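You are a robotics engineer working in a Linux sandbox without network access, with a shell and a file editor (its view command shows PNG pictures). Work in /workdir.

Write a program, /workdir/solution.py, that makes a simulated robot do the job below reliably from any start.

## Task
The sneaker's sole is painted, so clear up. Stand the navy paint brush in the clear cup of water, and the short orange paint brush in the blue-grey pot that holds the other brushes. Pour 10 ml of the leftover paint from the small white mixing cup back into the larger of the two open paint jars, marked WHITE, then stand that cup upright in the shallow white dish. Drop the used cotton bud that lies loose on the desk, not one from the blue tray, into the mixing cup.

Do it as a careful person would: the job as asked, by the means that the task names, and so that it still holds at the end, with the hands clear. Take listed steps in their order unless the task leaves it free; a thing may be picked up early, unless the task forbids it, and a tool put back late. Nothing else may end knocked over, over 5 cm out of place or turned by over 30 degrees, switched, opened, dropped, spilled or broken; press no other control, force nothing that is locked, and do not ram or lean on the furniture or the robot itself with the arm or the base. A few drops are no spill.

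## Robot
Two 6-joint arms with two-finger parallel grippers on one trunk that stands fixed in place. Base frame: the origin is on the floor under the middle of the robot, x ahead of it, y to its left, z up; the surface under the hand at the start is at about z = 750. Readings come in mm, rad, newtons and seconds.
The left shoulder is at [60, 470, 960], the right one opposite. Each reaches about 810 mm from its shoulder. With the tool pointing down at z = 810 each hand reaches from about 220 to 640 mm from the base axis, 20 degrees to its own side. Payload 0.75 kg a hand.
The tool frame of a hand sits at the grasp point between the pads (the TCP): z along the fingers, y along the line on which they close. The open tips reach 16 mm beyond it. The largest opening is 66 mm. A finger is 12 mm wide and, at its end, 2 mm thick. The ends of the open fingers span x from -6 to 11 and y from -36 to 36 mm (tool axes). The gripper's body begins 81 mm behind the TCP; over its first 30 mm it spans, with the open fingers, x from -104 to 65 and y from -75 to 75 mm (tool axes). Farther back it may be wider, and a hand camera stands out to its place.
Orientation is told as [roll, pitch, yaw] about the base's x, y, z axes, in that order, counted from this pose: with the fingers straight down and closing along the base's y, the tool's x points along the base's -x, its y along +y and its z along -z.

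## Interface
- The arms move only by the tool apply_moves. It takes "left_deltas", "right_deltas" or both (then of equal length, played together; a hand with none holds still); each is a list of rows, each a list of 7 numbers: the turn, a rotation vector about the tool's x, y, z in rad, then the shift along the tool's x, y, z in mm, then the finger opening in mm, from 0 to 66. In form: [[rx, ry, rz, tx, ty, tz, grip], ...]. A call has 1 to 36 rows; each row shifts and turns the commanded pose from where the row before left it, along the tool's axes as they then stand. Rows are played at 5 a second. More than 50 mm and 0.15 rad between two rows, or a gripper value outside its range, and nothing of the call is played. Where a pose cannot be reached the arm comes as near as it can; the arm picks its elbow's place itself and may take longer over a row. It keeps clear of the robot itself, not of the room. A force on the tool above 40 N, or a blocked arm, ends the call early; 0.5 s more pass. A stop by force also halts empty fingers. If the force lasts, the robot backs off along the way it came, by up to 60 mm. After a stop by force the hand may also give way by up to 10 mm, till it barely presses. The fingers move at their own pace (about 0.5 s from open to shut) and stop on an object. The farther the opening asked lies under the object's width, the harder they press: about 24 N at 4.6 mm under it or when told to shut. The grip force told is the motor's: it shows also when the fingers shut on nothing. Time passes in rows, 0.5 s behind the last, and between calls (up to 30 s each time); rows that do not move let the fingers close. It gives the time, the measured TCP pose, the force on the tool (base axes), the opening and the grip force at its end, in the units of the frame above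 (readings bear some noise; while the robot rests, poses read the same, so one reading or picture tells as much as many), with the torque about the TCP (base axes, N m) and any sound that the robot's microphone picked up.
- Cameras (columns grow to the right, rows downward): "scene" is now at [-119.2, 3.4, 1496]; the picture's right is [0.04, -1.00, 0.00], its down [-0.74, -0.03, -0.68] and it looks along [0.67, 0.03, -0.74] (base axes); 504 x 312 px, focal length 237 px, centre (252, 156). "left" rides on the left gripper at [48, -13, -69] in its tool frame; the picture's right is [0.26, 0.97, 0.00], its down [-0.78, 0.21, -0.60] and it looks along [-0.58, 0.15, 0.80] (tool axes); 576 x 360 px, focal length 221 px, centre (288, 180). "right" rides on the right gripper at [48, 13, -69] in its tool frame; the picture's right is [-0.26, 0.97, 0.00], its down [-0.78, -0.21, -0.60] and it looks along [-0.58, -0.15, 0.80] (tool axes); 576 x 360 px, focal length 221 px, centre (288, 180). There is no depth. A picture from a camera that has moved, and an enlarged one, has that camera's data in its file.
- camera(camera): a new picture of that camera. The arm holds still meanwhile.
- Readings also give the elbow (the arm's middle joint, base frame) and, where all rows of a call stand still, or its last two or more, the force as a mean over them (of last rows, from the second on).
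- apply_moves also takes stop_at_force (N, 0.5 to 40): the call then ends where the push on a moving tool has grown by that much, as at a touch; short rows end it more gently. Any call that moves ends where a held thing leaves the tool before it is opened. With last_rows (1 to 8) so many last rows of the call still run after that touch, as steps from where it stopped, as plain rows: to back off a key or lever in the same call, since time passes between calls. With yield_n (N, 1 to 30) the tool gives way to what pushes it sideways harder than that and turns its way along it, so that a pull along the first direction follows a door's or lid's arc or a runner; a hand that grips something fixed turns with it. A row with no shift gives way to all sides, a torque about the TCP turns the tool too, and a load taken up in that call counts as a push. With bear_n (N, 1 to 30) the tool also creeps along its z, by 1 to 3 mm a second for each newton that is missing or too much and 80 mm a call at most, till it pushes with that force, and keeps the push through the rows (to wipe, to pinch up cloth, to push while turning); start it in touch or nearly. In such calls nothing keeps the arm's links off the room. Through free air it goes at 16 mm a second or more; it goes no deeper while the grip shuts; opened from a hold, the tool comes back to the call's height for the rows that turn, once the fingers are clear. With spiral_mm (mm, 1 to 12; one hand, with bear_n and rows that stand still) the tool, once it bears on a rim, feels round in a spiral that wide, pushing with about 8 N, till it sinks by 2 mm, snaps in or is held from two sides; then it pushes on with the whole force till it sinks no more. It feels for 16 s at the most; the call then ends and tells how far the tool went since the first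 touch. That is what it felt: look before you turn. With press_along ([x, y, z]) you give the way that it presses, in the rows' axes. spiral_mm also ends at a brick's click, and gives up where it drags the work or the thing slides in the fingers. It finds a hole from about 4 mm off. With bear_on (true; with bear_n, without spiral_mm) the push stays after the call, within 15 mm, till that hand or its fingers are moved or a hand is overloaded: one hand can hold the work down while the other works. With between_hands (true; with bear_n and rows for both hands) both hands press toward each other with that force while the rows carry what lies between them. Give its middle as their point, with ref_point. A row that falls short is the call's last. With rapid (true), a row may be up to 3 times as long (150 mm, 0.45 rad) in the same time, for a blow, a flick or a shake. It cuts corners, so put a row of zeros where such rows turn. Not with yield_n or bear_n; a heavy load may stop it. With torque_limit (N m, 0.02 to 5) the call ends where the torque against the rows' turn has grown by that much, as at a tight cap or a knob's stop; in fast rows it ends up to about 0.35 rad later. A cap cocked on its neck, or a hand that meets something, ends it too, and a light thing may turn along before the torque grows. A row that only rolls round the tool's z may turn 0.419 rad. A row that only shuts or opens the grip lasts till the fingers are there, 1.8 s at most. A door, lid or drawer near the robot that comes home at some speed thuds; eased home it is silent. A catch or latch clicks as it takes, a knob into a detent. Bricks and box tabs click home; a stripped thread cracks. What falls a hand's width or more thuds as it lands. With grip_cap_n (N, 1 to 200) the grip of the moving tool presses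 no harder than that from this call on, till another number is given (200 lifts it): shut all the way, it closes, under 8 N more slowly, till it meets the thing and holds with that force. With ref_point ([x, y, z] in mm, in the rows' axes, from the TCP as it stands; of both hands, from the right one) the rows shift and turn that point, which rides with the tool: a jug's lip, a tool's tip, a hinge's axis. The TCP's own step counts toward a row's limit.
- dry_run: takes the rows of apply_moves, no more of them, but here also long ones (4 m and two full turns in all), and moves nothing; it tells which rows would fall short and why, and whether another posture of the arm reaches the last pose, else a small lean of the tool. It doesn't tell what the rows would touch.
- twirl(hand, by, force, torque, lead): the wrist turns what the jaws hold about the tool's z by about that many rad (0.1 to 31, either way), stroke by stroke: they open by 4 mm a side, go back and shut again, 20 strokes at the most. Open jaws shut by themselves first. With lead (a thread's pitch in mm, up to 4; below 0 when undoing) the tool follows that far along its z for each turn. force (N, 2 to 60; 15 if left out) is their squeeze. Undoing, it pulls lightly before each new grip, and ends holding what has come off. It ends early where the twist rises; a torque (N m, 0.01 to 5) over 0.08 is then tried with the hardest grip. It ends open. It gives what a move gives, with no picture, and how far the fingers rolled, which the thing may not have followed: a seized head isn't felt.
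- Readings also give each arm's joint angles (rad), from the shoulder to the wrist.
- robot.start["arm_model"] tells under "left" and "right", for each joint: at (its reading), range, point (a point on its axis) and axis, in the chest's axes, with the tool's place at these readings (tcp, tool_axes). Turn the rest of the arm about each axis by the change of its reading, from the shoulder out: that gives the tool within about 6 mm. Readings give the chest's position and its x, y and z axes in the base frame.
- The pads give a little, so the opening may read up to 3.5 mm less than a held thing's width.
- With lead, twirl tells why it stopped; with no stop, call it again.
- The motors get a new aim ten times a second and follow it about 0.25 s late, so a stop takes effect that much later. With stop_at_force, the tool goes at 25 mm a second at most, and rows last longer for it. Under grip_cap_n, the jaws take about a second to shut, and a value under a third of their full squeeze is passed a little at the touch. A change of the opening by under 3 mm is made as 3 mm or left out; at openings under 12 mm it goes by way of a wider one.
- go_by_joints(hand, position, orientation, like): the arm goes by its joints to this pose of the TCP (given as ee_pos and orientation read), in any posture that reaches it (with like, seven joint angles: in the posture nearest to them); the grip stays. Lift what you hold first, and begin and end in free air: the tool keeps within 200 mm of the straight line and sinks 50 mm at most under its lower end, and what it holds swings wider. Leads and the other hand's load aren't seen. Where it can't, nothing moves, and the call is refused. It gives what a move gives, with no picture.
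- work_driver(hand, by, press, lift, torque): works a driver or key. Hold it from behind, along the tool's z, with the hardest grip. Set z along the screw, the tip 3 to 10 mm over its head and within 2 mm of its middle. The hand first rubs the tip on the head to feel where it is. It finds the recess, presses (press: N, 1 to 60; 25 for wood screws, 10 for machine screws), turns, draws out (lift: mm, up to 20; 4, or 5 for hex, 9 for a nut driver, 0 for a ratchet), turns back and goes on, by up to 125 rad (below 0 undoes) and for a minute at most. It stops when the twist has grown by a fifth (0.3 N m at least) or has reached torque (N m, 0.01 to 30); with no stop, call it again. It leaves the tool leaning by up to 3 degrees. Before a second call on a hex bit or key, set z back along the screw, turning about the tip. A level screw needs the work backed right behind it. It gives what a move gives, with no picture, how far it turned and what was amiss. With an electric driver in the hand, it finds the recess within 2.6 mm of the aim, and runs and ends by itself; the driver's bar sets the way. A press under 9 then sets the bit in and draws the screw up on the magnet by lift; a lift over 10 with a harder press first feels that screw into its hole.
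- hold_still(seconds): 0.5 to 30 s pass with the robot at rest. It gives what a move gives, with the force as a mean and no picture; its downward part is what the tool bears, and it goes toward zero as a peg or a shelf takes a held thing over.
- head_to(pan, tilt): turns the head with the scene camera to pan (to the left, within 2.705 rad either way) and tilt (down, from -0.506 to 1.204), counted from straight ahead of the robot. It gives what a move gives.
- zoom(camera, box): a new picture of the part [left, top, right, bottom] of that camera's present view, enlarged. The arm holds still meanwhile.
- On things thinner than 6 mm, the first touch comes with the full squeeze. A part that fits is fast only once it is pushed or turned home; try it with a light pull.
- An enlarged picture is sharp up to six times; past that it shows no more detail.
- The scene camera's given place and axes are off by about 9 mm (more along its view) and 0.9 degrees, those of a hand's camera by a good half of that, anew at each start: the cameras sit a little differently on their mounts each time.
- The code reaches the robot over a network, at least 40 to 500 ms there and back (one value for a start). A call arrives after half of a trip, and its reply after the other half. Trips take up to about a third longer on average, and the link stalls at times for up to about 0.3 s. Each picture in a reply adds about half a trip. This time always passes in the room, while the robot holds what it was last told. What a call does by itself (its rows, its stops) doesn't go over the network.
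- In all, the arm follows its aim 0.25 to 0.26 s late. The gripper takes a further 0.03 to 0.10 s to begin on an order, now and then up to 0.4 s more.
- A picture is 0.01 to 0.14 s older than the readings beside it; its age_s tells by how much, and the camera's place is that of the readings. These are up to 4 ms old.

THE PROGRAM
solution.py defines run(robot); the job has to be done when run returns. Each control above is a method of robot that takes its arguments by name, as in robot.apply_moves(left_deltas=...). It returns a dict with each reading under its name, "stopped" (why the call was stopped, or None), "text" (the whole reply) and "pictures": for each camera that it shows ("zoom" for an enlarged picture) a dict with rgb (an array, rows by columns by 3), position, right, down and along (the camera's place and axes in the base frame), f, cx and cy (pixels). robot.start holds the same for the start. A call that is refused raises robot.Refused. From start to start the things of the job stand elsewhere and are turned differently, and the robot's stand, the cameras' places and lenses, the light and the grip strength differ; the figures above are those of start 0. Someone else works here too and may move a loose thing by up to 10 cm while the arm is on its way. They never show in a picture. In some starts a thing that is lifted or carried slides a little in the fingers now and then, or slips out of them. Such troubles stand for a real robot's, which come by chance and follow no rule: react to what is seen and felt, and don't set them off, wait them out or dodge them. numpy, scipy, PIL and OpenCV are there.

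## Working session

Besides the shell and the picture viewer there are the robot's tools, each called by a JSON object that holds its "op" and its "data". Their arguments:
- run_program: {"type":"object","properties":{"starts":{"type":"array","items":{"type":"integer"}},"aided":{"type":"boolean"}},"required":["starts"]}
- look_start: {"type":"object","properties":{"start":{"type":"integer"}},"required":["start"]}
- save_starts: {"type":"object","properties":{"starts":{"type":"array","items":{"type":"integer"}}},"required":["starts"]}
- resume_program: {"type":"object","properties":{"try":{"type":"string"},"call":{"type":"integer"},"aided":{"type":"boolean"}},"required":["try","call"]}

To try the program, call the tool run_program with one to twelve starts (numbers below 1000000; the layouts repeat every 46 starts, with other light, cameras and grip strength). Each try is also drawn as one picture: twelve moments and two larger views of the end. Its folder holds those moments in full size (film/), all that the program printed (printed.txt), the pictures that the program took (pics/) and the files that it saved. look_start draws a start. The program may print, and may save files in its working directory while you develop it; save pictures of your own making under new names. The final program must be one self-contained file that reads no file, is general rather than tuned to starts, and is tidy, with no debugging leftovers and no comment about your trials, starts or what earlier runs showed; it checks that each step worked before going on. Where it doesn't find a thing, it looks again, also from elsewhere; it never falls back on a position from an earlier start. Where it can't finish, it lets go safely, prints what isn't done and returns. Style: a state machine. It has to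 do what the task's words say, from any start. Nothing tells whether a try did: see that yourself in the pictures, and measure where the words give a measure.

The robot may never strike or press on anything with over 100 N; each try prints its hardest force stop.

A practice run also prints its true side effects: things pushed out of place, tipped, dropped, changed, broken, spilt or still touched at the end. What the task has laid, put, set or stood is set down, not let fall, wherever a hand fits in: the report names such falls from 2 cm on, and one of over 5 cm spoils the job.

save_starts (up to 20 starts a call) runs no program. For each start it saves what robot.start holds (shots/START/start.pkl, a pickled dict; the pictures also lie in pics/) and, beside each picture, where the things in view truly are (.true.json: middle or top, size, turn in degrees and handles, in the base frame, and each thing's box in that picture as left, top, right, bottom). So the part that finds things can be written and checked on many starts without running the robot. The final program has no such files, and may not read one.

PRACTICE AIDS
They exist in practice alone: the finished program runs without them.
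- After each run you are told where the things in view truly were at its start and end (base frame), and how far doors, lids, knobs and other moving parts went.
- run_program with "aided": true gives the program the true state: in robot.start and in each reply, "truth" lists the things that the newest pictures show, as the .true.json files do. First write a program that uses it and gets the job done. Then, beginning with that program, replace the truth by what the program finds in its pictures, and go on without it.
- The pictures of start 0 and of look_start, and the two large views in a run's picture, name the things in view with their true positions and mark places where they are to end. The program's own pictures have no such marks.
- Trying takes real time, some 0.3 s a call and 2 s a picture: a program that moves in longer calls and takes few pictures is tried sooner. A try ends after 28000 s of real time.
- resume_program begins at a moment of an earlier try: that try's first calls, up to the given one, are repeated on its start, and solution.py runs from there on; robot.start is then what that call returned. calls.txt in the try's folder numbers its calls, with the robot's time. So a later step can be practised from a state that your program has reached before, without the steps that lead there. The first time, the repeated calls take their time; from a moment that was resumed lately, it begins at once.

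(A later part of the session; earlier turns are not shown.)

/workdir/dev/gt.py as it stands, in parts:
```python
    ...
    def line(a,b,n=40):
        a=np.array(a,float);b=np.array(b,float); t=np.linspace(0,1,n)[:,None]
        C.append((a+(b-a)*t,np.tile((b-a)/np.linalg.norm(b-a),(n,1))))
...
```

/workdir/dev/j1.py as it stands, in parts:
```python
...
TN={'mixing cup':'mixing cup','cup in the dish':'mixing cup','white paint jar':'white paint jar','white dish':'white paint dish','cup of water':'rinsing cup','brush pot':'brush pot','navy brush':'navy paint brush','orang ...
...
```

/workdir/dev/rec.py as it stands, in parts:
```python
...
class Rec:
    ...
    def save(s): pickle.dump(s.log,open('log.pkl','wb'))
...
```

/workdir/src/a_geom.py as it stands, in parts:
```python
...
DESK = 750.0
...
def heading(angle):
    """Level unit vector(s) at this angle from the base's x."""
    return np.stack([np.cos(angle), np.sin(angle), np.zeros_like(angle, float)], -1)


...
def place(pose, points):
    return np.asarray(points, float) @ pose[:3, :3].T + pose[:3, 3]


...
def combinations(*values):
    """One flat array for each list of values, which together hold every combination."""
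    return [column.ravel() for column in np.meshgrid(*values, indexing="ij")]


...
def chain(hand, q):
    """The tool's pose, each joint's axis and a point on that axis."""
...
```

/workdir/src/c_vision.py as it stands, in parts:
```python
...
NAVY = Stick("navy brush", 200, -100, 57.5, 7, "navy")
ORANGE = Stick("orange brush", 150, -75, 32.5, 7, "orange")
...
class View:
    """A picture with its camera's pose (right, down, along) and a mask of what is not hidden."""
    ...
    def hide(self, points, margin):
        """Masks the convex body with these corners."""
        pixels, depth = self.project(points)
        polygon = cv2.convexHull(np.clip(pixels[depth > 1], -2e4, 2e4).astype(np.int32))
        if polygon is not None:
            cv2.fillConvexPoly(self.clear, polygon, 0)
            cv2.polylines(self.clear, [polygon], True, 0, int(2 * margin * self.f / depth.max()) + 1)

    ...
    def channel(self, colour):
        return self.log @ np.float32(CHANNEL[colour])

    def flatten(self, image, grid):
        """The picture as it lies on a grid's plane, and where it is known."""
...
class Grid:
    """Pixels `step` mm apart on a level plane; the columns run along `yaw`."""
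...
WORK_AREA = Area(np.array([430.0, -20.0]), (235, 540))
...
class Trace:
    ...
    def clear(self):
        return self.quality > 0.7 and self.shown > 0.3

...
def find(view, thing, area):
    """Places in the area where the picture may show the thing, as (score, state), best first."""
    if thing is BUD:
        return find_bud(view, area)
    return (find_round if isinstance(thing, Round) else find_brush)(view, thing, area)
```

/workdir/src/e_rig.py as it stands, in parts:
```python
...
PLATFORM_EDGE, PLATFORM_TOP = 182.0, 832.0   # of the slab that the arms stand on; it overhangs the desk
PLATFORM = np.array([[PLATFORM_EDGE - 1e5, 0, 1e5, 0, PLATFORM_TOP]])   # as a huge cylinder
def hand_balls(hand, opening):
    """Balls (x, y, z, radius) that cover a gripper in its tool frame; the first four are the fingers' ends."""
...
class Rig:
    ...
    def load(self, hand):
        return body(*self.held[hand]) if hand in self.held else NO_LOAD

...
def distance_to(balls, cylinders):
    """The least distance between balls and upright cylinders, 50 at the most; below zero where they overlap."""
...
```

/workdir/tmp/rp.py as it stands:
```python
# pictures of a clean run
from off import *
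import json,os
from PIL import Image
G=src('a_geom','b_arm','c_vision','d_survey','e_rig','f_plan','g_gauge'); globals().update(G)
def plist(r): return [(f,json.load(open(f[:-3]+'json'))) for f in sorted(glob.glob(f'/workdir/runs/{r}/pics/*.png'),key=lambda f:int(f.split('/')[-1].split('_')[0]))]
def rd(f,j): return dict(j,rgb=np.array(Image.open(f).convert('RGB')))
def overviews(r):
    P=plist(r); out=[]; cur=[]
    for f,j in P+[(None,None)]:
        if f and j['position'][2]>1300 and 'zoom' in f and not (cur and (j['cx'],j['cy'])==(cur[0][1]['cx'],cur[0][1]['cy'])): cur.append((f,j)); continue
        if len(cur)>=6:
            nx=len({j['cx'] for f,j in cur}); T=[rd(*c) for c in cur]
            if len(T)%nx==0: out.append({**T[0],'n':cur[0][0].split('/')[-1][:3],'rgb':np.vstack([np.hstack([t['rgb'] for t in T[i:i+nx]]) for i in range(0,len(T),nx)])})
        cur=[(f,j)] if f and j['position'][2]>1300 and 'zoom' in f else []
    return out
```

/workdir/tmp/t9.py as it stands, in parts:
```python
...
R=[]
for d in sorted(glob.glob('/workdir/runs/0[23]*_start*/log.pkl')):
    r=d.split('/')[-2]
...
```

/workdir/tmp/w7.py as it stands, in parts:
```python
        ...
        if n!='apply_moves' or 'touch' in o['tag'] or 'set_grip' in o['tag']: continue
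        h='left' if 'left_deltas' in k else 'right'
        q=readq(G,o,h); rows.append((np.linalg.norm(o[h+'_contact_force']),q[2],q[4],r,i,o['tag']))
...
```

View /workdir/runs/035_start101/film.png

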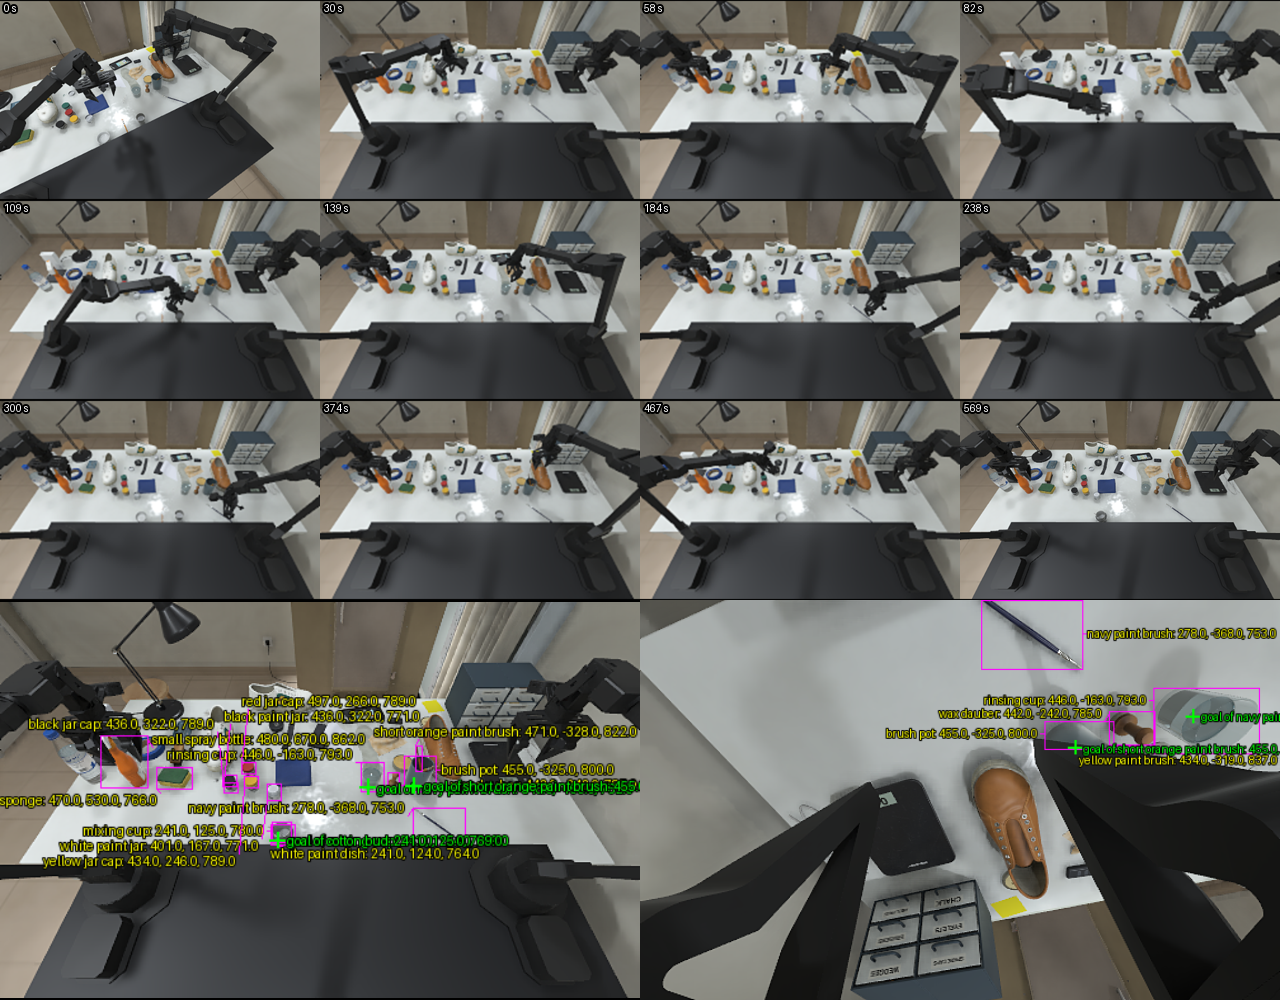

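```bash
cd /workdir && head -40 runs/035_start101/dbg.txt | grep -E "pot \[|grasp"; cat > tmp/t11.py <<'E'
from rp import *
L=pickle.load(open('/workdir/runs/035_start101/log.pkl','rb')); ims=[]
for i,(n,k,o) in enumerate(L[:220]):
    N=o.get('note') or {}
    if 'touch_down' in o.get('tag','') or (i>150 and 'set_grip' in o.get('tag','')):
        print(i,o['tag'][-10:],np.round(o['right_ee_pos'],1),o['right_contact_force'],np.round(o['right_joint angles'],3),o['right_grip_width'])
    if 'mosaic' in N and o['tag'].startswith('look_over') and len(ims)<6:
        M=N['mosaic']; v=View(dict(rgb=M['rgb'],f=M['f'],cx=M['centre'][0],cy=M['centre'][1],right=[1,0,0],down=[0,1,0],along=[0,0,1],position=[0,0,0])); v.pose=N['pose']; v.clear=np.unpackbits(N['clear'])[:v.clear.size].reshape(v.clear.shape)
        F=find(v,NAVY,WORK_AREA); T=[t for e in L[:i+1] for t in e[2].get('truth') or [] if 'navy' in t['name']][-1]
        print(i,[(round(s,2),st.round(2)) for s,st in F],T['centre'])
        st=F[0][1]; g=Grid(st,DESK+3.5,(170,20),0.25,st[2]); flat,known=v.flatten(v.rgb,g); flat=flat.copy(); flat[~known]//=2
        for a in(-100,57.5,100): cv2.line(flat,(int(680+4*a),0),(int(680+4*a),40),(255,0,0),1)
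        ims.append(flat)
Image.fromarray(np.vstack(ims)).save('/workdir/tmp/a.png')
E
./py tmp/t11.py
```

```text
   pot [13 -8] water [ 15 -10] navy [  4 -16] orange [ 18 -10] cup [16 -9] jar [ 16 -13] dish [ 17 -12]
   pot [9 0] water [ 9 -1] navy [ -1 -10] orange [ 7 -2] cup [10 -2] jar [ 8 -2] dish [ 7 -2]
   pot [ 0 -2] water [ 1 -3] navy [-10 -10] orange [ 0 -2] cup [ 2 -1] jar [ 3 -3] dish [ 3 -2]
   grasp right  tilt -10 bank 0 skew 0 1
10 [(np.float32(0.96), array([ 289.12, -392.75,    0.66])), (np.float32(0.7), array([ 293.09, -389.52,    0.73]))] [282.0, -379.0, 753.0]
30 [(np.float32(0.97), array([ 283.17, -387.97,    0.7 ])), (np.float32(0.53), array([ 288.21, -384.22,    0.77]))] [282.0, -379.0, 753.0]
50 [(np.float32(0.95), array([ 272.54, -388.58,    0.66])), (np.float32(0.57), array([ 272.89, -388.16,    0.63]))] [282.0, -379.0, 753.0]
116 touch_down [ 246.4 -409.1  769.5] [4.7, 2.3, 7.0] [ 0.39  0.18  0.    2.57 -0.14  0.55 -0.25] 24.1
117 touch_down [ 245.7 -409.1  767.9] [5.5, 2.5, 7.3] [ 0.39  0.19  0.    2.57 -0.14  0.54 -0.24] 24.1
118 touch_down [ 245.5 -409.2  766.5] [2.2, 2.4, 7.1] [ 0.39  0.2   0.    2.57 -0.15  0.54 -0.24] 24.1
119 touch_down [ 245.7 -409.5  766.1] [2.2, 1.5, 24.0] [ 0.39  0.2   0.    2.57 -0.15  0.53 -0.24] 23.8
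120 touch_down [ 245.6 -409.5  766.1] [2.4, 3.5, 10.8] [ 0.39  0.2   0.    2.57 -0.15  0.53 -0.24] 23.8
136 [(np.float32(0.99), array([ 271.17, -389.08,    0.73])), (np.float32(0.77), array([ 266.53, -390.56,    0.77]))] [285.0, -376.0, 753.0]
147 [(np.float32(0.99), array([ 271.17, -389.08,    0.73])), (np.float32(0.77), array([ 266.53, -390.56,    0.77]))] [285.0, -376.0, 753.0]
151 y/set_grip [ 245.1 -415.6  809. ] [6.9, -0.4, 0.8] [-0.1  -0.05  0.    2.72  0.7   0.59 -1.73] 26.9
155 touch_down [ 240.4 -411.5  776.2] [4.1, -0.7, 5.4] [-0.08  0.12  0.    2.75  0.95  0.46 -2.  ] 26.9
156 touch_down [ 240.1 -411.4  775.9] [3.6, -1.0, 5.5] [-0.08  0.12  0.    2.75  0.95  0.46 -2.  ] 26.9
157 touch_down [ 239.4 -411.4  774.3] [1.3, -0.1, 5.6] [-0.08  0.13  0.    2.75  0.96  0.46 -2.02] 26.9
158 touch_down [ 239.3 -411.4  774.2] [0.5, -0.7, 6.6] [-0.08  0.13  0.    2.75  0.96  0.46 -2.02] 26.9
159 touch_down [ 239.2 -411.4  774.2] [0.1, -1.2, 6.0] [-0.08  0.13  0.    2.75  0.96  0.46 -2.02] 26.9
160 touch_down [ 236.1 -411.1  777.1] [5.2, -1.8, -10.6] [-0.07  0.11  0.    2.75  0.91  0.47 -1.95] 26.9
161 y/set_grip [ 235.3 -410.7  778. ] [6.0, 0.2, -10.2] [-0.07  0.11  0.    2.75  0.9   0.48 -1.95] 14.9
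162 touch_down [ 236.5 -410.3  777.9] [2.2, -2.1, 1.2] [-0.07  0.11  0.    2.75  0.91  0.48 -1.97] 14.9
163 touch_down [ 238.2 -410.2  777.9] [0.1, -1.8, 5.4] [-0.07  0.11  0.    2.75  0.93  0.47 -1.98] 14.9
164 touch_down [ 237.9 -410.4  775.6] [-3.5, -1.7, 6.4] [-0.07  0.12  0.    2.75  0.94  0.47 -2.  ] 14.9
165 touch_down [ 238.3 -410.5  773.2] [-2.8, -1.6, 6.8] [-0.07  0.13  0.    2.75  0.97  0.46 -2.03] 14.9
166 touch_down [ 238.2 -410.4  771.2] [-4.1, -0.5, 6.8] [-0.07  0.15  0.    2.75  0.98  0.45 -2.05] 14.9
167 touch_down [ 238.3 -410.3  770.4] [-3.8, -2.3, 7.3] [-0.07  0.15  0.    2.75  1.    0.45 -2.06] 14.9
168 touch_down [ 239.7 -410.6  768.5] [-8.5, -6.8, 18.6] [-0.07  0.16  0.    2.75  1.02  0.44 -2.08] 14.2
169 touch_down [ 240.3 -410.8  768.3] [-10.4, -10.2, 31.1] [-0.08  0.16  0.    2.75  1.03  0.44 -2.1 ] 13.0
170 touch_down [ 237.8 -410.5  768.7] [2.6, 0.1, -4.4] [-0.07  0.16  0.    2.75  1.    0.44 -2.06] 15.2
171 y/set_grip [ 236.4 -410.   768.8] [2.5, 0.0, -4.6] [-0.07  0.16  0.    2.75  0.99  0.45 -2.04] 6.0
172 y/set_grip [ 236.6 -410.   769.1] [2.7, 0.4, 0.3] [-0.07  0.15  0.    2.75  0.99  0.45 -2.04] 4.8
177 y/set_grip [ 256.2 -414.8  826.9] [1.1, -1.0, -8.0] [-0.08 -0.11  0.    2.68  0.61  0.66 -1.6 ] 66.0
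185 [(np.float32(0.98), array([ 267.79, -378.91,    0.77])), (np.float32(0.71), array([ 271.31, -372.8 ,    0.73]))] [278.0, -368.0, 753.0]
194 y/set_grip [ 251.2 -393.5  810.5] [5.5, 2.3, -6.9] [ 0.4  -0.06  0.    2.63 -0.04  0.56  2.75] 24.2
197 touch_down [ 252.7 -393.   771.3] [3.1, 2.4, 7.9] [ 0.39  0.13  0.    2.64 -0.04  0.37  2.72] 24.2
198 touch_down [ 252.5 -393.1  771.2] [2.7, 2.1, 7.4] [ 0.39  0.13  0.    2.64 -0.04  0.37  2.72] 24.2
199 touch_down [ 252.3 -393.2  771.1] [2.7, 1.8, 7.0] [ 0.39  0.13  0.    2.64 -0.04  0.37  2.72] 24.2
200 touch_down [ 252.2 -393.1  771.1] [3.1, 2.3, 6.6] [ 0.39  0.13  0.    2.64 -0.04  0.37  2.72] 24.2
201 touch_down [ 248.8 -395.   773.3] [5.0, 1.6, -11.0] [ 0.39  0.12  0.    2.64 -0.04  0.4   2.72] 24.2
202 y/set_grip [ 249.  -394.4  773.9] [6.4, 4.2, -7.5] [ 0.39  0.11  0.    2.64 -0.04  0.4   2.72] 1.0
203 y/set_grip [ 248.9 -394.5  773.9] [6.0, 4.8, -7.3] [ 0.39  0.11  0.    2.64 -0.04  0.4   2.72] 1.0
207 y/set_grip [ 254.5 -394.3  835.1] [1.8, -1.1, -11.0] [ 0.4  -0.15  0.    2.6  -0.05  0.68  2.74] 65.6
```

View /workdir/tmp/a.png

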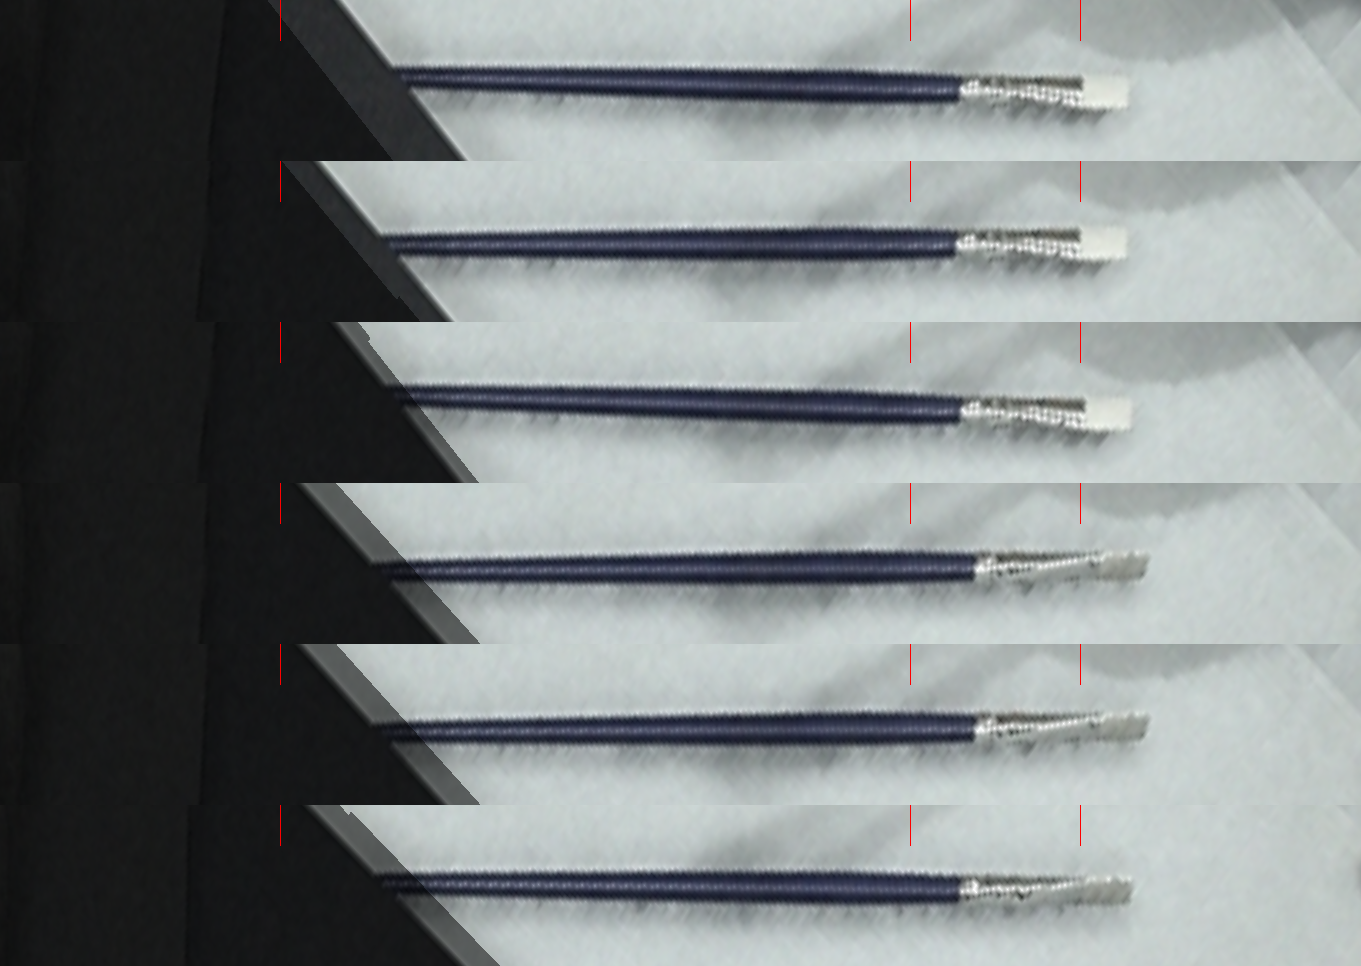

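```bash
cd /workdir && ./py - <<'E'
import pickle,numpy as np
L=pickle.load(open('runs/035_start101/log.pkl','rb'))
for i in (158,159,196,197,199,200,201):
    n,k,o=L[i]; print(i,np.round(k.get('right_deltas'),3).tolist()[-1],repr(o['text'][:230]))
    print('   ',[l for l in o['text'].split('\n') if 'right' in l and ('joint' in l or 'torque' in l)])
E
sed -n 60,164p src/a_geom.py
```

```text
158 [0.0, -0.0, 0.0, 0.64, -0.346, 1.863, 26.679] 'clock: 223.0\nleft_ee_pos: [299.3, 469.9, 1047.7]\nleft_orientation: [0.0, 0.007, -0.002]\nleft_contact_force: [-0.1, 0.3, 0.4]\nleft_torque: [0.0, -0.02, -0.02]\nleft_grip_width: 66.0\nleft_gripper_force: 0.0\nleft_joint angles: [0.0, -'
    ['right_torque: [0.24, 0.22, 0.13]', 'right_joint angles: [-0.077, 0.129, 0.0, 2.747, 0.962, 0.457, -2.019]', "right joints allow a turn about the tool's z of: [1.571, 0.0]"]
159 [0.0, -0.0, 0.0, 0.64, -0.346, 1.863, 26.679] 'clock: 223.8\nleft_ee_pos: [299.3, 469.9, 1047.7]\nleft_orientation: [0.0, 0.007, -0.002]\nleft_contact_force: [0.5, -0.1, -0.7]\nleft_torque: [-0.01, 0.0, 0.0]\nleft_grip_width: 66.0\nleft_gripper_force: 0.0\nleft_joint angles: [0.0, -0'
    ['right_torque: [0.24, 0.22, 0.14]', 'right_joint angles: [-0.077, 0.129, 0.0, 2.749, 0.962, 0.457, -2.019]', "right joints allow a turn about the tool's z of: [1.571, 0.0]"]
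196 [-0.0, 0.001, -0.0, 0.359, 0.051, 1.671, 24.0] 'clock: 271.8\nleft_ee_pos: [299.4, 470.0, 1047.3]\nleft_orientation: [-0.002, 0.007, -0.002]\nleft_contact_force: [-0.2, 0.3, 0.0]\nleft_torque: [-0.02, 0.02, 0.0]\nleft_grip_width: 66.0\nleft_gripper_force: 0.1\nleft_joint angles: [0.0,'
    ['right_torque: [-0.1, 0.31, -0.05]', 'right_joint angles: [0.394, 0.122, 0.0, 2.639, -0.035, 0.375, 2.721]', "right joints allow a turn about the tool's z of: [0.0, -5.236]"]
197 [0.0, 0.0, -0.0, 0.007, -0.034, 2.0, 24.0] 'clock: 272.6\nleft_ee_pos: [299.4, 470.0, 1047.3]\nleft_orientation: [-0.002, 0.007, -0.002]\nleft_contact_force: [-0.2, -0.5, 0.4]\nleft_torque: [0.01, 0.04, 0.0]\nleft_grip_width: 66.0\nleft_gripper_force: 0.1\nleft_joint angles: [0.0,'
    ['right_torque: [-0.1, 0.36, -0.12]', 'right_joint angles: [0.394, 0.126, 0.0, 2.641, -0.035, 0.372, 2.721]', "right joints allow a turn about the tool's z of: [0.0, -5.061]"]
199 [0.0, 0.0, -0.0, 0.007, -0.034, 2.0, 24.0] 'clock: 274.2\nleft_ee_pos: [299.4, 470.0, 1047.3]\nleft_orientation: [-0.002, 0.007, -0.002]\nleft_contact_force: [0.3, 0.0, 0.1]\nleft_torque: [0.01, 0.0, 0.03]\nleft_grip_width: 66.0\nleft_gripper_force: 0.0\nleft_joint angles: [0.0, -'
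    ['right_torque: [-0.13, 0.31, -0.13]', 'right_joint angles: [0.393, 0.126, 0.0, 2.641, -0.035, 0.372, 2.721]', "right joints allow a turn about the tool's z of: [0.0, -5.061]"]
200 [0.0, 0.0, -0.0, 0.007, -0.034, 2.0, 24.0] 'clock: 275.0\nleft_ee_pos: [299.4, 470.0, 1047.3]\nleft_orientation: [-0.002, 0.007, -0.002]\nleft_contact_force: [0.1, -0.2, -0.1]\nleft_torque: [0.03, -0.01, 0.01]\nleft_grip_width: 66.0\nleft_gripper_force: 0.2\nleft_joint angles: [-0'
    ['right_torque: [-0.1, 0.29, -0.08]', 'right_joint angles: [0.393, 0.126, 0.0, 2.641, -0.035, 0.372, 2.721]', "right joints allow a turn about the tool's z of: [0.0, -5.061]"]
201 [0.0, 0.0, -0.0, -0.024, 0.117, -6.899, 24.0] 'clock: 275.8\nleft_ee_pos: [299.4, 470.0, 1047.3]\nleft_orientation: [-0.002, 0.007, -0.002]\nleft_contact_force: [-0.4, 0.3, -0.1]\nleft_torque: [0.01, -0.01, 0.01]\nleft_grip_width: 66.0\nleft_gripper_force: 0.0\nleft_joint angles: [-0'
    ['right_torque: [0.21, -0.28, -0.04]', 'right_joint angles: [0.393, 0.115, 0.0, 2.642, -0.037, 0.398, 2.723]', "right joints allow a turn about the tool's z of: [0.0, -5.236]"]
    axes = np.zeros(np.shape(angle) + (3, 3))
    axes[..., 0, 0] = axes[..., 1, 1] = np.cos(angle)
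    axes[..., 1, 0], axes[..., 0, 1], axes[..., 2, 2] = np.sin(angle), -np.sin(angle), 1
    return axes


def rot_y(angle):
    axes = np.zeros(np.shape(angle) + (3, 3))
    axes[..., 0, 0] = axes[..., 2, 2] = np.cos(angle)
    axes[..., 0, 2], axes[..., 2, 0], axes[..., 1, 1] = np.sin(angle), -np.sin(angle), 1
    return axes


def frame(axes, origin, own=(0, 0, 0)):
    """The pose(s) with these axes whose point `own` lies at `origin`."""
    origin = origin - (axes @ np.asarray(own, float)[..., None])[..., 0]
    pose = np.zeros(origin.shape[:-1] + (4, 4))
    pose[..., :3, :3], pose[..., :3, 3], pose[..., 3, 3] = axes, origin, 1
    return pose


def place(pose, points):
    return np.asarray(points, float) @ pose[:3, :3].T + pose[:3, 3]


def shifted(pose, shift):
    return frame(pose[..., :3, :3], pose[..., :3, 3] + shift)


def combinations(*values):
    """One flat array for each list of values, which together hold every combination."""
    return [column.ravel() for column in np.meshgrid(*values, indexing="ij")]


def turned(pose, turn, pivot):
    return frame(rot(turn), pivot, pivot) @ pose


def gap(a, b):
    """Distance and angle between two poses."""
    return np.linalg.norm(a[:3, 3] - b[:3, 3]), np.linalg.norm(rotvec(a[:3, :3].T @ b[:3, :3]))


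def between(a, b, shares):
    turn = rotvec(b[:3, :3] @ a[:3, :3].T)
    return [frame(rot(s * turn) @ a[:3, :3], a[:3, 3] + s * (b[:3, 3] - a[:3, 3])) for s in shares]


def tool_axes(yaw, tilt=0.0):
    """Fingers down, the camera on the side opposite to `yaw`; `tilt` lowers the camera's side."""
    return rot_z(yaw) @ rot_y(np.pi - tilt)


# ---------------------------------------------------------------------------- kinematics

UPPER_ARM = np.array([59.6, 0.0, 300.0])
FOREARM, WRIST_TO_TCP = 300.0, 199.8
JOINT_LOW = np.array([-2.0, -1.6, 0.5, -2.0, 0.3, -2.85])
JOINT_HIGH = np.array([2.0, 1.2, 2.85, 2.0, 2.05, 2.85])


def shoulder(hand):
    return np.array([60.0, 470.0 * SIDE[hand], 960.0])


def chain(hand, q):
    """The tool's pose, each joint's axis and a point on that axis."""
    sign = -SIDE[hand]
    base = rot_z(sign * q[0])
    upper = base @ rot_y(q[1])
    fore = upper @ rot_y(q[2])
    rolled = fore @ rot_z(sign * q[3])
    bent = rolled @ rot_y(q[4])
    elbow = shoulder(hand) + upper @ UPPER_ARM
    wrist = elbow + FOREARM * fore[:, 2]
    axes = np.array([sign * UP, base[:, 1], base[:, 1], sign * fore[:, 2], rolled[:, 1], sign * bent[:, 2]])
    points = np.array([shoulder(hand), shoulder(hand), elbow, wrist, wrist, wrist])
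    return frame(bent @ rot_z(sign * q[5]), wrist + WRIST_TO_TCP * bent[:, 2]), axes, points


def forward(hand, q):
    return chain(hand, q)[0]


def inverse(hand, pose):
    """Joint angles for the pose(s), elbow up; for one that is too far, the arm stretched toward it."""
    sign = -SIDE[hand]
    wrist = pose[..., :3, 3] - WRIST_TO_TCP * pose[..., :3, 2] - shoulder(hand)
    span, upper = np.linalg.norm(wrist, axis=-1), np.linalg.norm(UPPER_ARM)
    swing = bearing(wrist)
    slope = np.arccos(wrist[..., 2] / span)
    at_shoulder = np.arccos(np.clip((upper ** 2 + span ** 2 - FOREARM ** 2) / (2 * upper * span), -1, 1))
    at_wrist = np.arccos(np.clip((FOREARM ** 2 + span ** 2 - upper ** 2) / (2 * FOREARM * span), -1, 1))
    lift = slope - at_shoulder - np.arctan2(UPPER_ARM[0], UPPER_ARM[2])
    rest = rot_y(-slope - at_wrist) @ rot_z(-swing) @ pose[..., :3, :3]
    roll, spin = np.arctan2(rest[..., 1, 2], rest[..., 0, 2]), np.arctan2(rest[..., 2, 1], -rest[..., 2, 0])
    bend = np.arccos(np.clip(rest[..., 2, 2], -1, 1))
    return np.stack([sign * swing, lift, slope + at_wrist - lift, sign * roll, bend, sign * spin], -1)


def joint_room(q):
    """How far the joints are from the ends of the range in use; below zero outside it."""
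    return np.minimum(q - JOINT_LOW, JOINT_HIGH - q).min(-1)
```

```bash
cd /workdir && ./py - <<'E'
import pickle,numpy as np,glob,collections,re
L=pickle.load(open('runs/035_start101/log.pkl','rb'))
print(L[199][2]['text'])
print({k:v for k,v in L[199][2].items() if k not in('text','truth','pictures') and not k.startswith(('left_','right_'))})
print(L[0][2]['arm_model']['right'])
C=collections.Counter()
for d in sorted(glob.glob('/workdir/runs/03*_start*/log.pkl')):
    for n,k,o in pickle.load(open(d,'rb')):
        for l in o.get('text','').split('\n'):
            if not re.match(r'(left|right)_|clock|chest|head|truth',l): C[re.sub(r'[-\d.]+','#',l)[:150]]+=1
for l,c in C.most_common(25): print(c,l)
E
```

```text
clock: 274.2
left_ee_pos: [299.4, 470.0, 1047.3]
left_orientation: [-0.002, 0.007, -0.002]
left_contact_force: [0.3, 0.0, 0.1]
left_torque: [0.01, 0.0, 0.03]
left_grip_width: 66.0
left_gripper_force: 0.0
left_joint angles: [0.0, -0.389, 0.0, 2.004, 0.0, 1.536, -0.003]
left_elbow: [0.9, 470.2, 1260.0]
right_ee_pos: [252.3, -393.2, 771.1]
right_orientation: [0.014, -0.004, -2.295]
right_contact_force: [2.7, 1.8, 7.0]
right_torque: [-0.13, 0.31, -0.13]
right_grip_width: 24.2
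right_gripper_force: 0.1
right_joint angles: [0.393, 0.126, 0.0, 2.641, -0.035, 0.372, 2.721]
right_elbow: [148.9, -433.1, 1250.1]
right joints allow a turn about the tool's z of: [0.0, -5.061]
chest position: [0.0, 0.0, 960.1]
chest axes: [[1.0, 0.0, 0.0], [0.0, 1.0, 0.0], [0.0, 0.0, 1.0]]
head pan, tilt: [-0.002, 0.949]
{'stopped': None, 'clock': 274.2, "right joints allow a turn about the tool's z of": [0.0, -5.061], 'chest position': [0.0, 0.0, 960.1], 'chest axes': [[1.0, 0.0, 0.0], [0.0, 1.0, 0.0], [0.0, 0.0, 1.0]], 'head pan, tilt': [-0.002, 0.949], 'tag': 'pick:navy/touch_down'}
{'at': [0.45117, -0.15568, 0.0, 1.71548, -0.00175, 1.59261, 0.4496], 'range': [[-3.05433, 3.05433], [-1.81514, 1.22173], [0.0, 0.0], [0.03491, 3.10669], [-3.05433, 3.05433], [-1.8326, 2.19911], [-3.05433, 3.05433]], 'point': [[60.0, -470.0, -48.0], [60.0, -470.0, 0.0], [60.0, -470.0, 0.0], [71.1, -464.6, 305.6], [251.1, -377.4, 307.8], [341.1, -333.8, 308.9], [340.1, -334.5, 204.1]], 'axis': [[0.0, 0.0, 1.0], [-0.436, 0.9, 0.0], [0.0, 0.0, 0.0], [-0.436, 0.9, 0.0], [0.8999, 0.436, 0.0109], [-0.436, 0.9, -0.0017], [-0.0091, -0.0062, -0.9999]], 'slides': [False, False, False, False, False, False, False], 'tcp': [339.3, -335.1, 109.1], 'tool_axes': [[-1.0, -0.0006, 0.0083], [-0.0007, 1.0, -0.0062], [-0.0083, -0.0062, -0.9999]]}
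703 # times; it has an f, cx and cy of its own
678 right joints allow a turn about the tool's z of: [#, #]
586 left joints allow a turn about the tool's z of: [#, #]
479 taken
2 stopped in row # (right hand): the held thing left the tool; the commanded pose is now the measured one
```

```bash
cd /workdir && cat > tmp/t12.py <<'E'
from rp import *
import re
R=[]
def balls(hand,q,opening):
    tool,_,points=chain(hand,q); own=hand_balls(hand,opening)
    fore=np.column_stack([np.linspace(points[3],points[2],5),np.full(5,42)])
    return np.vstack([np.column_stack([place(tool,own[:,:3]),own[:,3]]),fore])
for d in sorted(glob.glob('/workdir/runs/0[23]*_start*/log.pkl')):
    r=d.split('/')[-2]
    L=pickle.load(open(d,'rb')); touches=re.findall(r'touch (-?[\d.]+)',open(d.replace('log.pkl','dbg.txt')).read()); j=0
    for i,(n,k,o) in enumerate(L[:-1]):
        if 'touch_down' in o.get('tag','') and 'touch_down' not in L[i+1][2].get('tag',''):
            h='left' if 'left_deltas' in k else 'right'; p=L[i-1][2]
            q=np.delete(p[h+'_joint angles'],2); B=balls(h,q,p[h+'_grip_width'])
            D=[distance_to(b[None],PLATFORM) for b in B]
            R.append((r,i,o['tag'].split('/')[0],min(D),int(np.argmin(D)),p[h+'_contact_force'][2],touches[j] if j<len(touches) else None,q.round(2),p[h+'_ee_pos'])); j+=1
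print(len(R))
for x in sorted(R,key=lambda x:x[3])[:22]: print(x[0],x[1],x[2],'%.0f'%x[3],*x[4:])
print('soft stops'); 
for x in R:
    if x[5]<9 and x[3]>=30: print(x[0],x[1],x[2],'%.0f'%x[3],*x[4:])
E
./py tmp/t12.py
```

```text
212
023_start27 162 pick:orange -4 20 9.9 -1.3 [ 1.26  0.81  1.32 -0.25  0.93  1.44] [258.4, 25.6, 768.5]
021_start15 140 pick:orange 4 20 10.3 -2.3 [ 1.21  0.63  1.69 -0.26  0.83  1.84] [253.8, -66.7, 765.7]
035_start101 160 pick:navy 5 20 6.0 9.6 [-0.08  0.13  2.75  0.96  0.46 -2.02] [239.2, -411.4, 774.2]
035_start101 170 pick:navy 6 20 31.1 2.3 [-0.08  0.16  2.75  1.03  0.44 -2.1 ] [240.3, -410.8, 768.3]
020_start7 176 pick:orange 7 13 9.1 -3.1 [ 1.14  0.79  1.43  0.03  1.3  -0.29] [233.2, -86.0, 763.4]
024_start47 175 pick:orange 8 17 14.2 -0.6 [ 0.82  0.44  2.21  1.03  0.58 -1.92] [230.3, -149.0, 765.5]
020_start7 169 pick:orange 8 13 8.4 -3.2 [ 1.14  0.78  1.43  0.03  1.29 -0.29] [233.2, -83.6, 764.4]
024_start47 171 pick:orange 8 17 15.9 -0.7 [ 0.82  0.44  2.21  1.03  0.58 -1.91] [229.5, -148.8, 766.4]
035_start77 120 pick:navy 8 10 21.6 -1.2 [0.14 0.21 2.65 0.84 0.46 0.61] [246.0, -378.1, 764.9]
021_start14 100 pick:navy 9 8 12.5 -1.6 [ 1.08  0.44  2.07 -0.04  0.66 -1.23] [231.9, -159.5, 764.4]
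030_start46 168 pick:orange 9 20 11.2 -1.0 [ 1.26  0.9   1.14 -0.18  1.12  1.8 ] [255.1, 32.9, 767.3]
020_start7 103 pick:navy 9 14 6.7 1.9 [ 0.89  0.24  2.47 -0.39  0.49  2.16] [245.5, -298.9, 769.5]
025_start53 125 pick:navy 9 14 7.3 3.3 [ 0.9   0.24  2.47 -0.4   0.5   2.18] [245.1, -298.6, 769.7]
024_start46 164 pick:orange 9 20 11.2 -1.2 [ 1.26  0.9   1.14 -0.18  1.12  1.8 ] [256.3, 30.5, 767.2]
029_start59 160 pick:orange 10 13 21.3 -0.0 [ 0.56  0.43  2.44  1.54  0.66 -2.7 ] [249.3, -208.0, 766.2]
022_start23 96 pick:navy 10 8 20.7 -0.3 [ 0.92  0.3   2.34  0.04  0.53 -1.39] [231.4, -240.9, 767.0]
030_start59 184 pick:orange 10 13 21.4 -0.1 [ 0.55  0.43  2.44  1.53  0.66 -2.7 ] [250.3, -209.2, 766.1]
030_start69 121 pick:navy 10 9 22.3 -1.5 [0.9  0.3  2.34 0.04 0.52 1.74] [234.4, -245.1, 767.1]
021_start13 146 pick:orange 10 13 24.5 0.0 [ 0.55  0.43  2.44  1.55  0.66 -2.7 ] [250.9, -207.9, 766.2]
035_start59 159 pick:orange 11 13 18.2 -1.2 [ 0.55  0.43  2.44  1.54  0.66 -2.7 ] [250.6, -209.7, 766.1]
025_start53 207 pick:orange 13 10 13.1 -0.7 [0.85 0.51 2.1  0.94 0.64 1.32] [232.4, -126.6, 761.7]
025_start53 203 pick:orange 13 10 16.1 -0.7 [0.85 0.5  2.1  0.93 0.65 1.33] [231.8, -127.1, 762.9]
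soft stops
021_start18 381 pick:bud 50 0 5.5 -0.6 [ 1.04  1.07  1.02 -0.99  0.61  1.73] [477.1, -56.0, 770.6]
028_start58 367 pick:bud 50 0 5.1 1.8 [ 0.8   1.15  0.84  0.41  0.37 -0.72] [537.8, -62.2, 767.7]
035_start77 383 pick:bud 50 0 8.7 -1.1 [0.78 0.92 1.09 0.   0.93 0.  ] [477.2, -61.0, 767.5]
```

```bash
cd /workdir && cat > tmp/t13.py <<'E'
# collects the head's strips of brushes with the truth
from rp import *
from multiprocessing import Pool
def work(d):
    r=d.split('/')[-2]; L=pickle.load(open(d,'rb')); T={}; out=[]; seen=set(); n0=0
    for i,(n,k,o) in enumerate(L):
        for t in o.get('truth') or []: T[t['name']]=t
        N=o.get('note') or {}
        if 'mosaic' in N and o['tag'].startswith('look_over'):
            n0+=1
            if n0<3 or not T: continue
            M=N['mosaic']; v=View(dict(rgb=M['rgb'],f=M['f'],cx=M['centre'][0],cy=M['centre'][1],right=[1,0,0],down=[0,1,0],along=[0,0,1],position=[0,0,0])); v.pose=N['pose']; v.clear=np.unpackbits(N['clear'])[:v.clear.size].reshape(v.clear.shape)
            v.hide(np.column_stack(combinations((0, PLATFORM_EDGE), (-600, 600), PLATFORM_TOP)), 0)
            for th in(NAVY,ORANGE):
                t=T.get(TN[th.name])
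                if not t or t['centre'][2]>758 or (th.name,*t['centre']) in seen: continue
                seen.add((th.name,*t['centre'])); calls=[]
                old=G['brush_state']; G['brush_state']=lambda view,image,thing,line:(calls.append((image,line)),old(view,image,thing,line))[1]
                find(v,th,WORK_AREA); G['brush_state']=old
                for image,line in calls:
                    e=np.array(t['centre'][:2])-line[:2]
                    if abs(e@heading(line[2]+np.pi/2)[:2])<9 and abs(e@heading(line[2])[:2])<80:
                        strip,known=v.flatten(np.dstack([image,v.channel("white")]),Grid(line,DESK+th.level,(170,8),0.5,line[2]))
                        out.append((r,i,th.name,strip,known,e@heading(line[2])[:2],np.cos(np.radians(t.get('turn',t.get('turn_deg',0)))-line[2]),t)); break
    return out
with Pool(4) as p: R=sum(p.map(work,sorted(glob.glob('/workdir/runs/0[23]*_start*/log.pkl'))),[])
pickle.dump(R,open('/workdir/tmp/strips.pkl','wb')); print(len(R),R[0][-1])
E
./py tmp/t13.py
```

```text
99 {'name': 'short orange paint brush', 'centre': [260.0, -68.0, 753.0], 'size': [150.0, 12.0, 7.0], 'yaw': 58.0, 'tilt': 1, 'foot_top_z': [749.0, 758.0]}
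```

```bash
cd /workdir && sed -i "s/t.get('turn',t.get('turn_deg',0))/t['yaw']/; s/if n0<3 or not T: continue/if not T: continue/; s/if not t or t\['centre'\]\[2\]>758 or (th.name,\*t\['centre'\]) in seen: continue/if n0<3 or not t or t['centre'][2]>758 or (th.name,*t['centre']) in seen: continue/" tmp/t13.py && ./py tmp/t13.py && cat > tmp/t14.py <<'E'
from rp import *
R=pickle.load(open('/workdir/tmp/strips.pkl','rb'))
def fit(strip,known,thing,mode):
    (flat, gray), (ground, light) = strip.transpose(2, 0, 1), np.minimum(strip[0], strip[-1]).T
    depth = np.median((flat - ground).max(0)[260:420])
    widths = 0.5 * np.clip(2 * (flat - ground) / max(depth, 0.1) - 0.5, 0, 1).sum(0)
    dark = np.tanh((light - gray.min(0)) / 0.3)
    usable = known.all(0) & (np.maximum(flat[0], flat[-1]) < np.median(ground) + depth / 2) & (light > np.percentile(light, 75) - 0.8)
    way, shift = combinations((1, -1), np.arange(-80.0, 81))
    own = way[:, None] * (np.linspace(-170, 170, len(widths)) - shift[:, None])
    parts=[np.abs(own) > thing.length / 2, own < thing.neck]
    taper=np.select(parts,[widths, np.abs(widths - thing.widths(own))], np.abs(widths - 2) / 2)@usable
    ferrule=np.select(parts,[dark,0],2*(1-dark))@usable
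    best=np.argmin(taper+ferrule)
    if mode==1: best=np.argmin(taper+1e6*((way!=way[best])|(np.abs(shift-shift[best])>30)))
    if mode==2:
        t2=np.select(parts,[widths, np.abs(widths - thing.widths(own))], np.maximum(widths-2,0))@usable
        best=np.argmin(t2+1e6*((way!=way[best])|(np.abs(shift-shift[best])>30)))
    if mode==3:
        t2=np.select(parts,[widths, np.abs(widths - thing.widths(own))], np.maximum(widths-2,0))@usable
        best=np.argmin(t2+ferrule)
    if mode==4:
        t2=np.select(parts,[widths, np.abs(widths - thing.widths(own))], widths)@usable
        best=np.argmin(t2+1e6*((way!=way[best])|(np.abs(shift-shift[best])>30)))
    if mode==5:
        t2=np.select(parts,[widths, np.abs(widths - thing.widths(own))], np.maximum(widths-2,0))@usable
        best=np.argmin(t2+.5*ferrule)
    return way[best],shift[best]
for th in(NAVY,ORANGE):
  for mode in range(6):
    X=[(x,fit(x[3],x[4],th,mode)) for x in R if x[2]==th.name]
    E=np.array([(s-x[5])*w for x,(w,s) in X]); W=[x[0] for x,(w,s) in X if w*x[6]<0]
    print(th.name,mode,len(X),np.percentile(E,[0,10,50,90,100]).round(),'wrong',W[:5],[(x[0],round(e)) for (x,_),e in zip(X,E) if abs(e)>8][:6])
E
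./py tmp/t14.py
```

```text
99 {'name': 'short orange paint brush', 'centre': [260.0, -68.0, 753.0], 'size': [150.0, 12.0, 7.0], 'yaw': 58.0, 'tilt': 1, 'foot_top_z': [749.0, 758.0]}
navy brush 0 43 [-19. -10.  -2.   3.   6.] wrong [] [('025_start55', -10), ('029_start68', -12), ('035_start101', -13), ('035_start101', -19), ('035_start101', -15), ('035_start77', -9)]
navy brush 1 43 [-23.  -7.  -1.   4.   8.] wrong [] [('023_start29', 8), ('035_start101', -12), ('035_start101', -23), ('035_start101', -19)]
navy brush 2 43 [-8. -4. -1.  4. 18.] wrong [] [('023_start29', 8), ('029_start68', 18)]
navy brush 3 43 [-8. -5. -1.  4. 12.] wrong ['029_start68'] [('029_start68', 12)]
navy brush 4 43 [-7. -4. -0.  5. 18.] wrong [] [('023_start29', 8), ('029_start68', 18)]
navy brush 5 43 [-8. -5. -1.  4. 28.] wrong [] [('029_start68', 28)]
orange brush 0 56 [-10.  -4.   1.   4.   7.] wrong ['021_start18'] [('023_start22', -10)]
orange brush 1 56 [-10.  -4.   1.   4.   8.] wrong ['021_start18'] [('023_start22', -10)]
orange brush 2 56 [-10.  -3.   1.   4.   7.] wrong ['021_start18'] [('023_start22', -10)]
orange brush 3 56 [-10.  -3.   1.   4.   7.] wrong ['021_start18'] [('023_start22', -10)]
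orange brush 4 56 [-9. -3.  1.  4.  8.] wrong ['021_start18'] [('023_start22', -9)]
orange brush 5 56 [-10.  -3.   1.   5.   9.] wrong [] [('021_start18', 9), ('023_start22', -10)]
```

```bash
cd /workdir && cat > tmp/t15.py <<'E'
from rp import *
R=pickle.load(open('/workdir/tmp/strips.pkl','rb')); ims=[]
for x in R:
    if (x[0],x[2][0]) in(('029_start68','n'),('021_start18','o'),('023_start22','o'),('023_start29','n'),('025_start55','n')):
        th=NAVY if x[2][0]=='n' else ORANGE
        for c in(0,1):
            s=x[3][...,c]; im=np.dstack([np.uint8(255*(s-s.min())/np.ptp(s))]*3); im[~x[4],2]//=3; im=cv2.resize(im,None,fx=2,fy=2)
            for a in(th.tail,th.neck,th.length/2): u=int(680+4*(x[5]+np.sign(x[6])*a)); cv2.line(im,(u,0),(u,12),(255,0,0),2)
            cv2.putText(im,x[0]+' %d'%x[1],(5,20),0,.6,(0,255,0),2); ims.append(im)
Image.fromarray(np.vstack(ims)).save('/workdir/tmp/a.png')
E
./py tmp/t15.py
```

```text
(no output)
```

View /workdir/tmp/a.png

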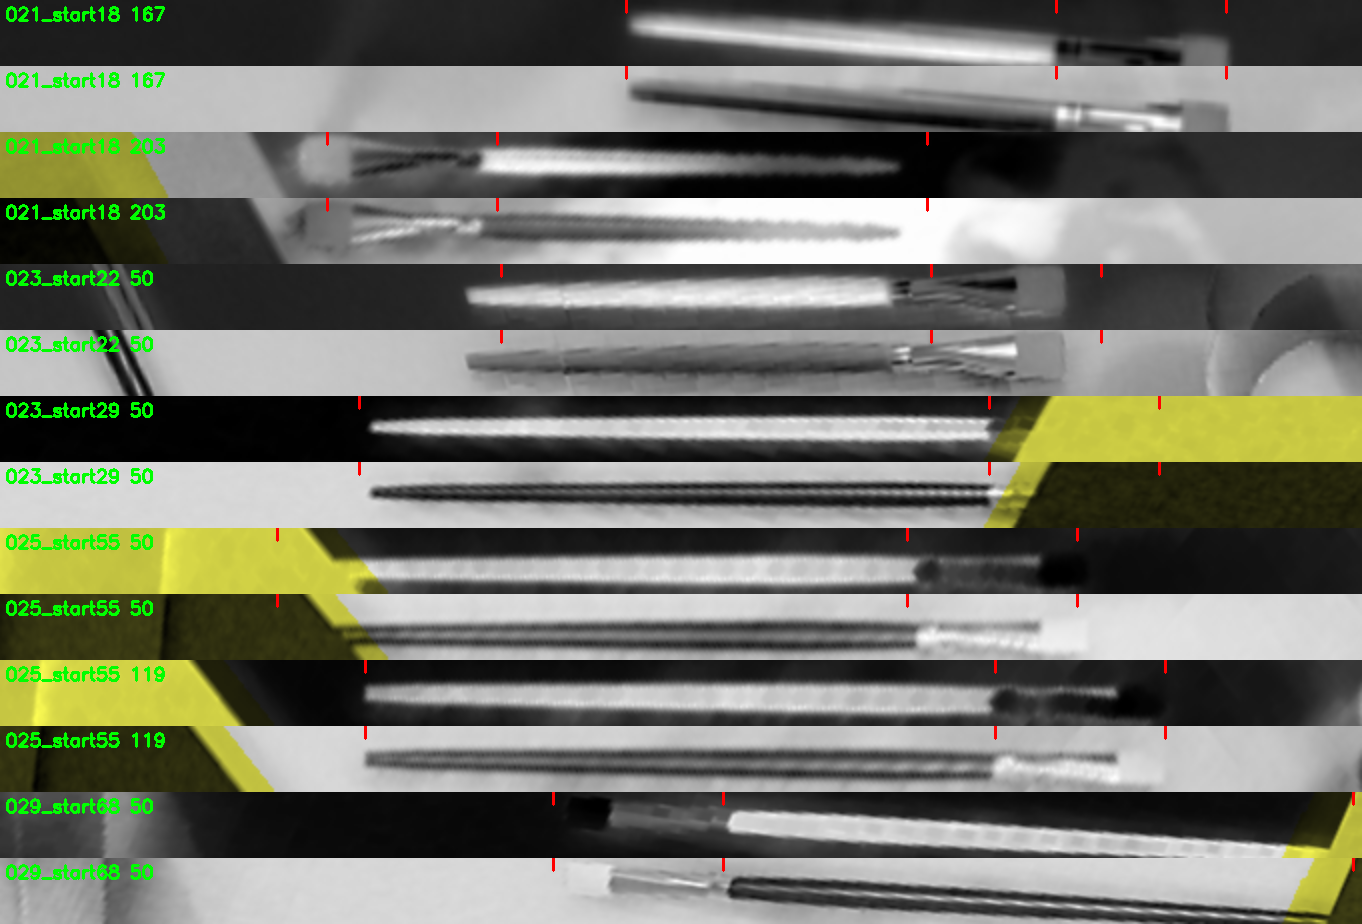

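```bash
cd /workdir && ./py - <<'E'
s=open('tmp/t14.py').read()
s=s.replace("    return way[best],shift[best]","""    if mode>=6:
        near=(way==way[best])&(np.abs(shift-shift[best])<=25)
        sg={6:3,7:2,8:4}[mode]
        step=np.exp(-((own-thing.tail)/sg)**2)-np.exp(-((own-thing.neck)/sg)**2)
        best=np.argmax(np.where(near,way*(step@(np.gradient(widths)*usable)),-np.inf))
    return way[best],shift[best]""").replace("range(6)","(0,2,6,7,8)").replace("abs(e)>8","abs(e)>6")
open('tmp/t14.py','w').write(s)
E
./py tmp/t14.py
```

```text
navy brush 0 43 [-19. -10.  -2.   3.   6.] wrong [] [('023_start25', -7), ('023_start29', 6), ('024_start47', -8), ('024_start51', -6), ('025_start55', -10), ('029_start68', -12)]
navy brush 2 43 [-8. -4. -1.  4. 18.] wrong [] [('023_start25', -7), ('023_start29', 8), ('024_start47', -8), ('029_start68', 18)]
navy brush 6 43 [-7. -5. -1.  3.  6.] wrong [] [('023_start25', -7), ('024_start47', -7)]
navy brush 7 43 [-8. -5. -1.  3.  6.] wrong [] [('023_start25', -7), ('024_start47', -8)]
navy brush 8 43 [-7. -5. -1.  3.  6.] wrong [] [('023_start25', -7), ('024_start47', -7)]
orange brush 0 56 [-10.  -4.   1.   4.   7.] wrong ['021_start18'] [('021_start18', -8), ('023_start22', -10), ('029_start64', 7), ('029_start68', -8), ('035_start77', -6)]
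orange brush 2 56 [-10.  -3.   1.   4.   7.] wrong ['021_start18'] [('021_start18', -7), ('023_start22', -10), ('024_start47', 7), ('029_start64', 7), ('029_start68', -8), ('035_start77', -6)]
orange brush 6 56 [-9. -3.  0.  4.  6.] wrong ['021_start18'] [('021_start18', -7), ('023_start22', -9), ('029_start68', -8), ('035_start77', -6)]
orange brush 7 56 [-9. -3. -0.  4.  6.] wrong ['021_start18'] [('021_start18', -7), ('023_start22', -9), ('024_start49', 6), ('029_start68', -8), ('035_start77', -7)]
orange brush 8 56 [-9. -3.  0.  4.  6.] wrong ['021_start18'] [('021_start18', -7), ('023_start22', -9), ('029_start68', -8), ('035_start77', -6)]
```

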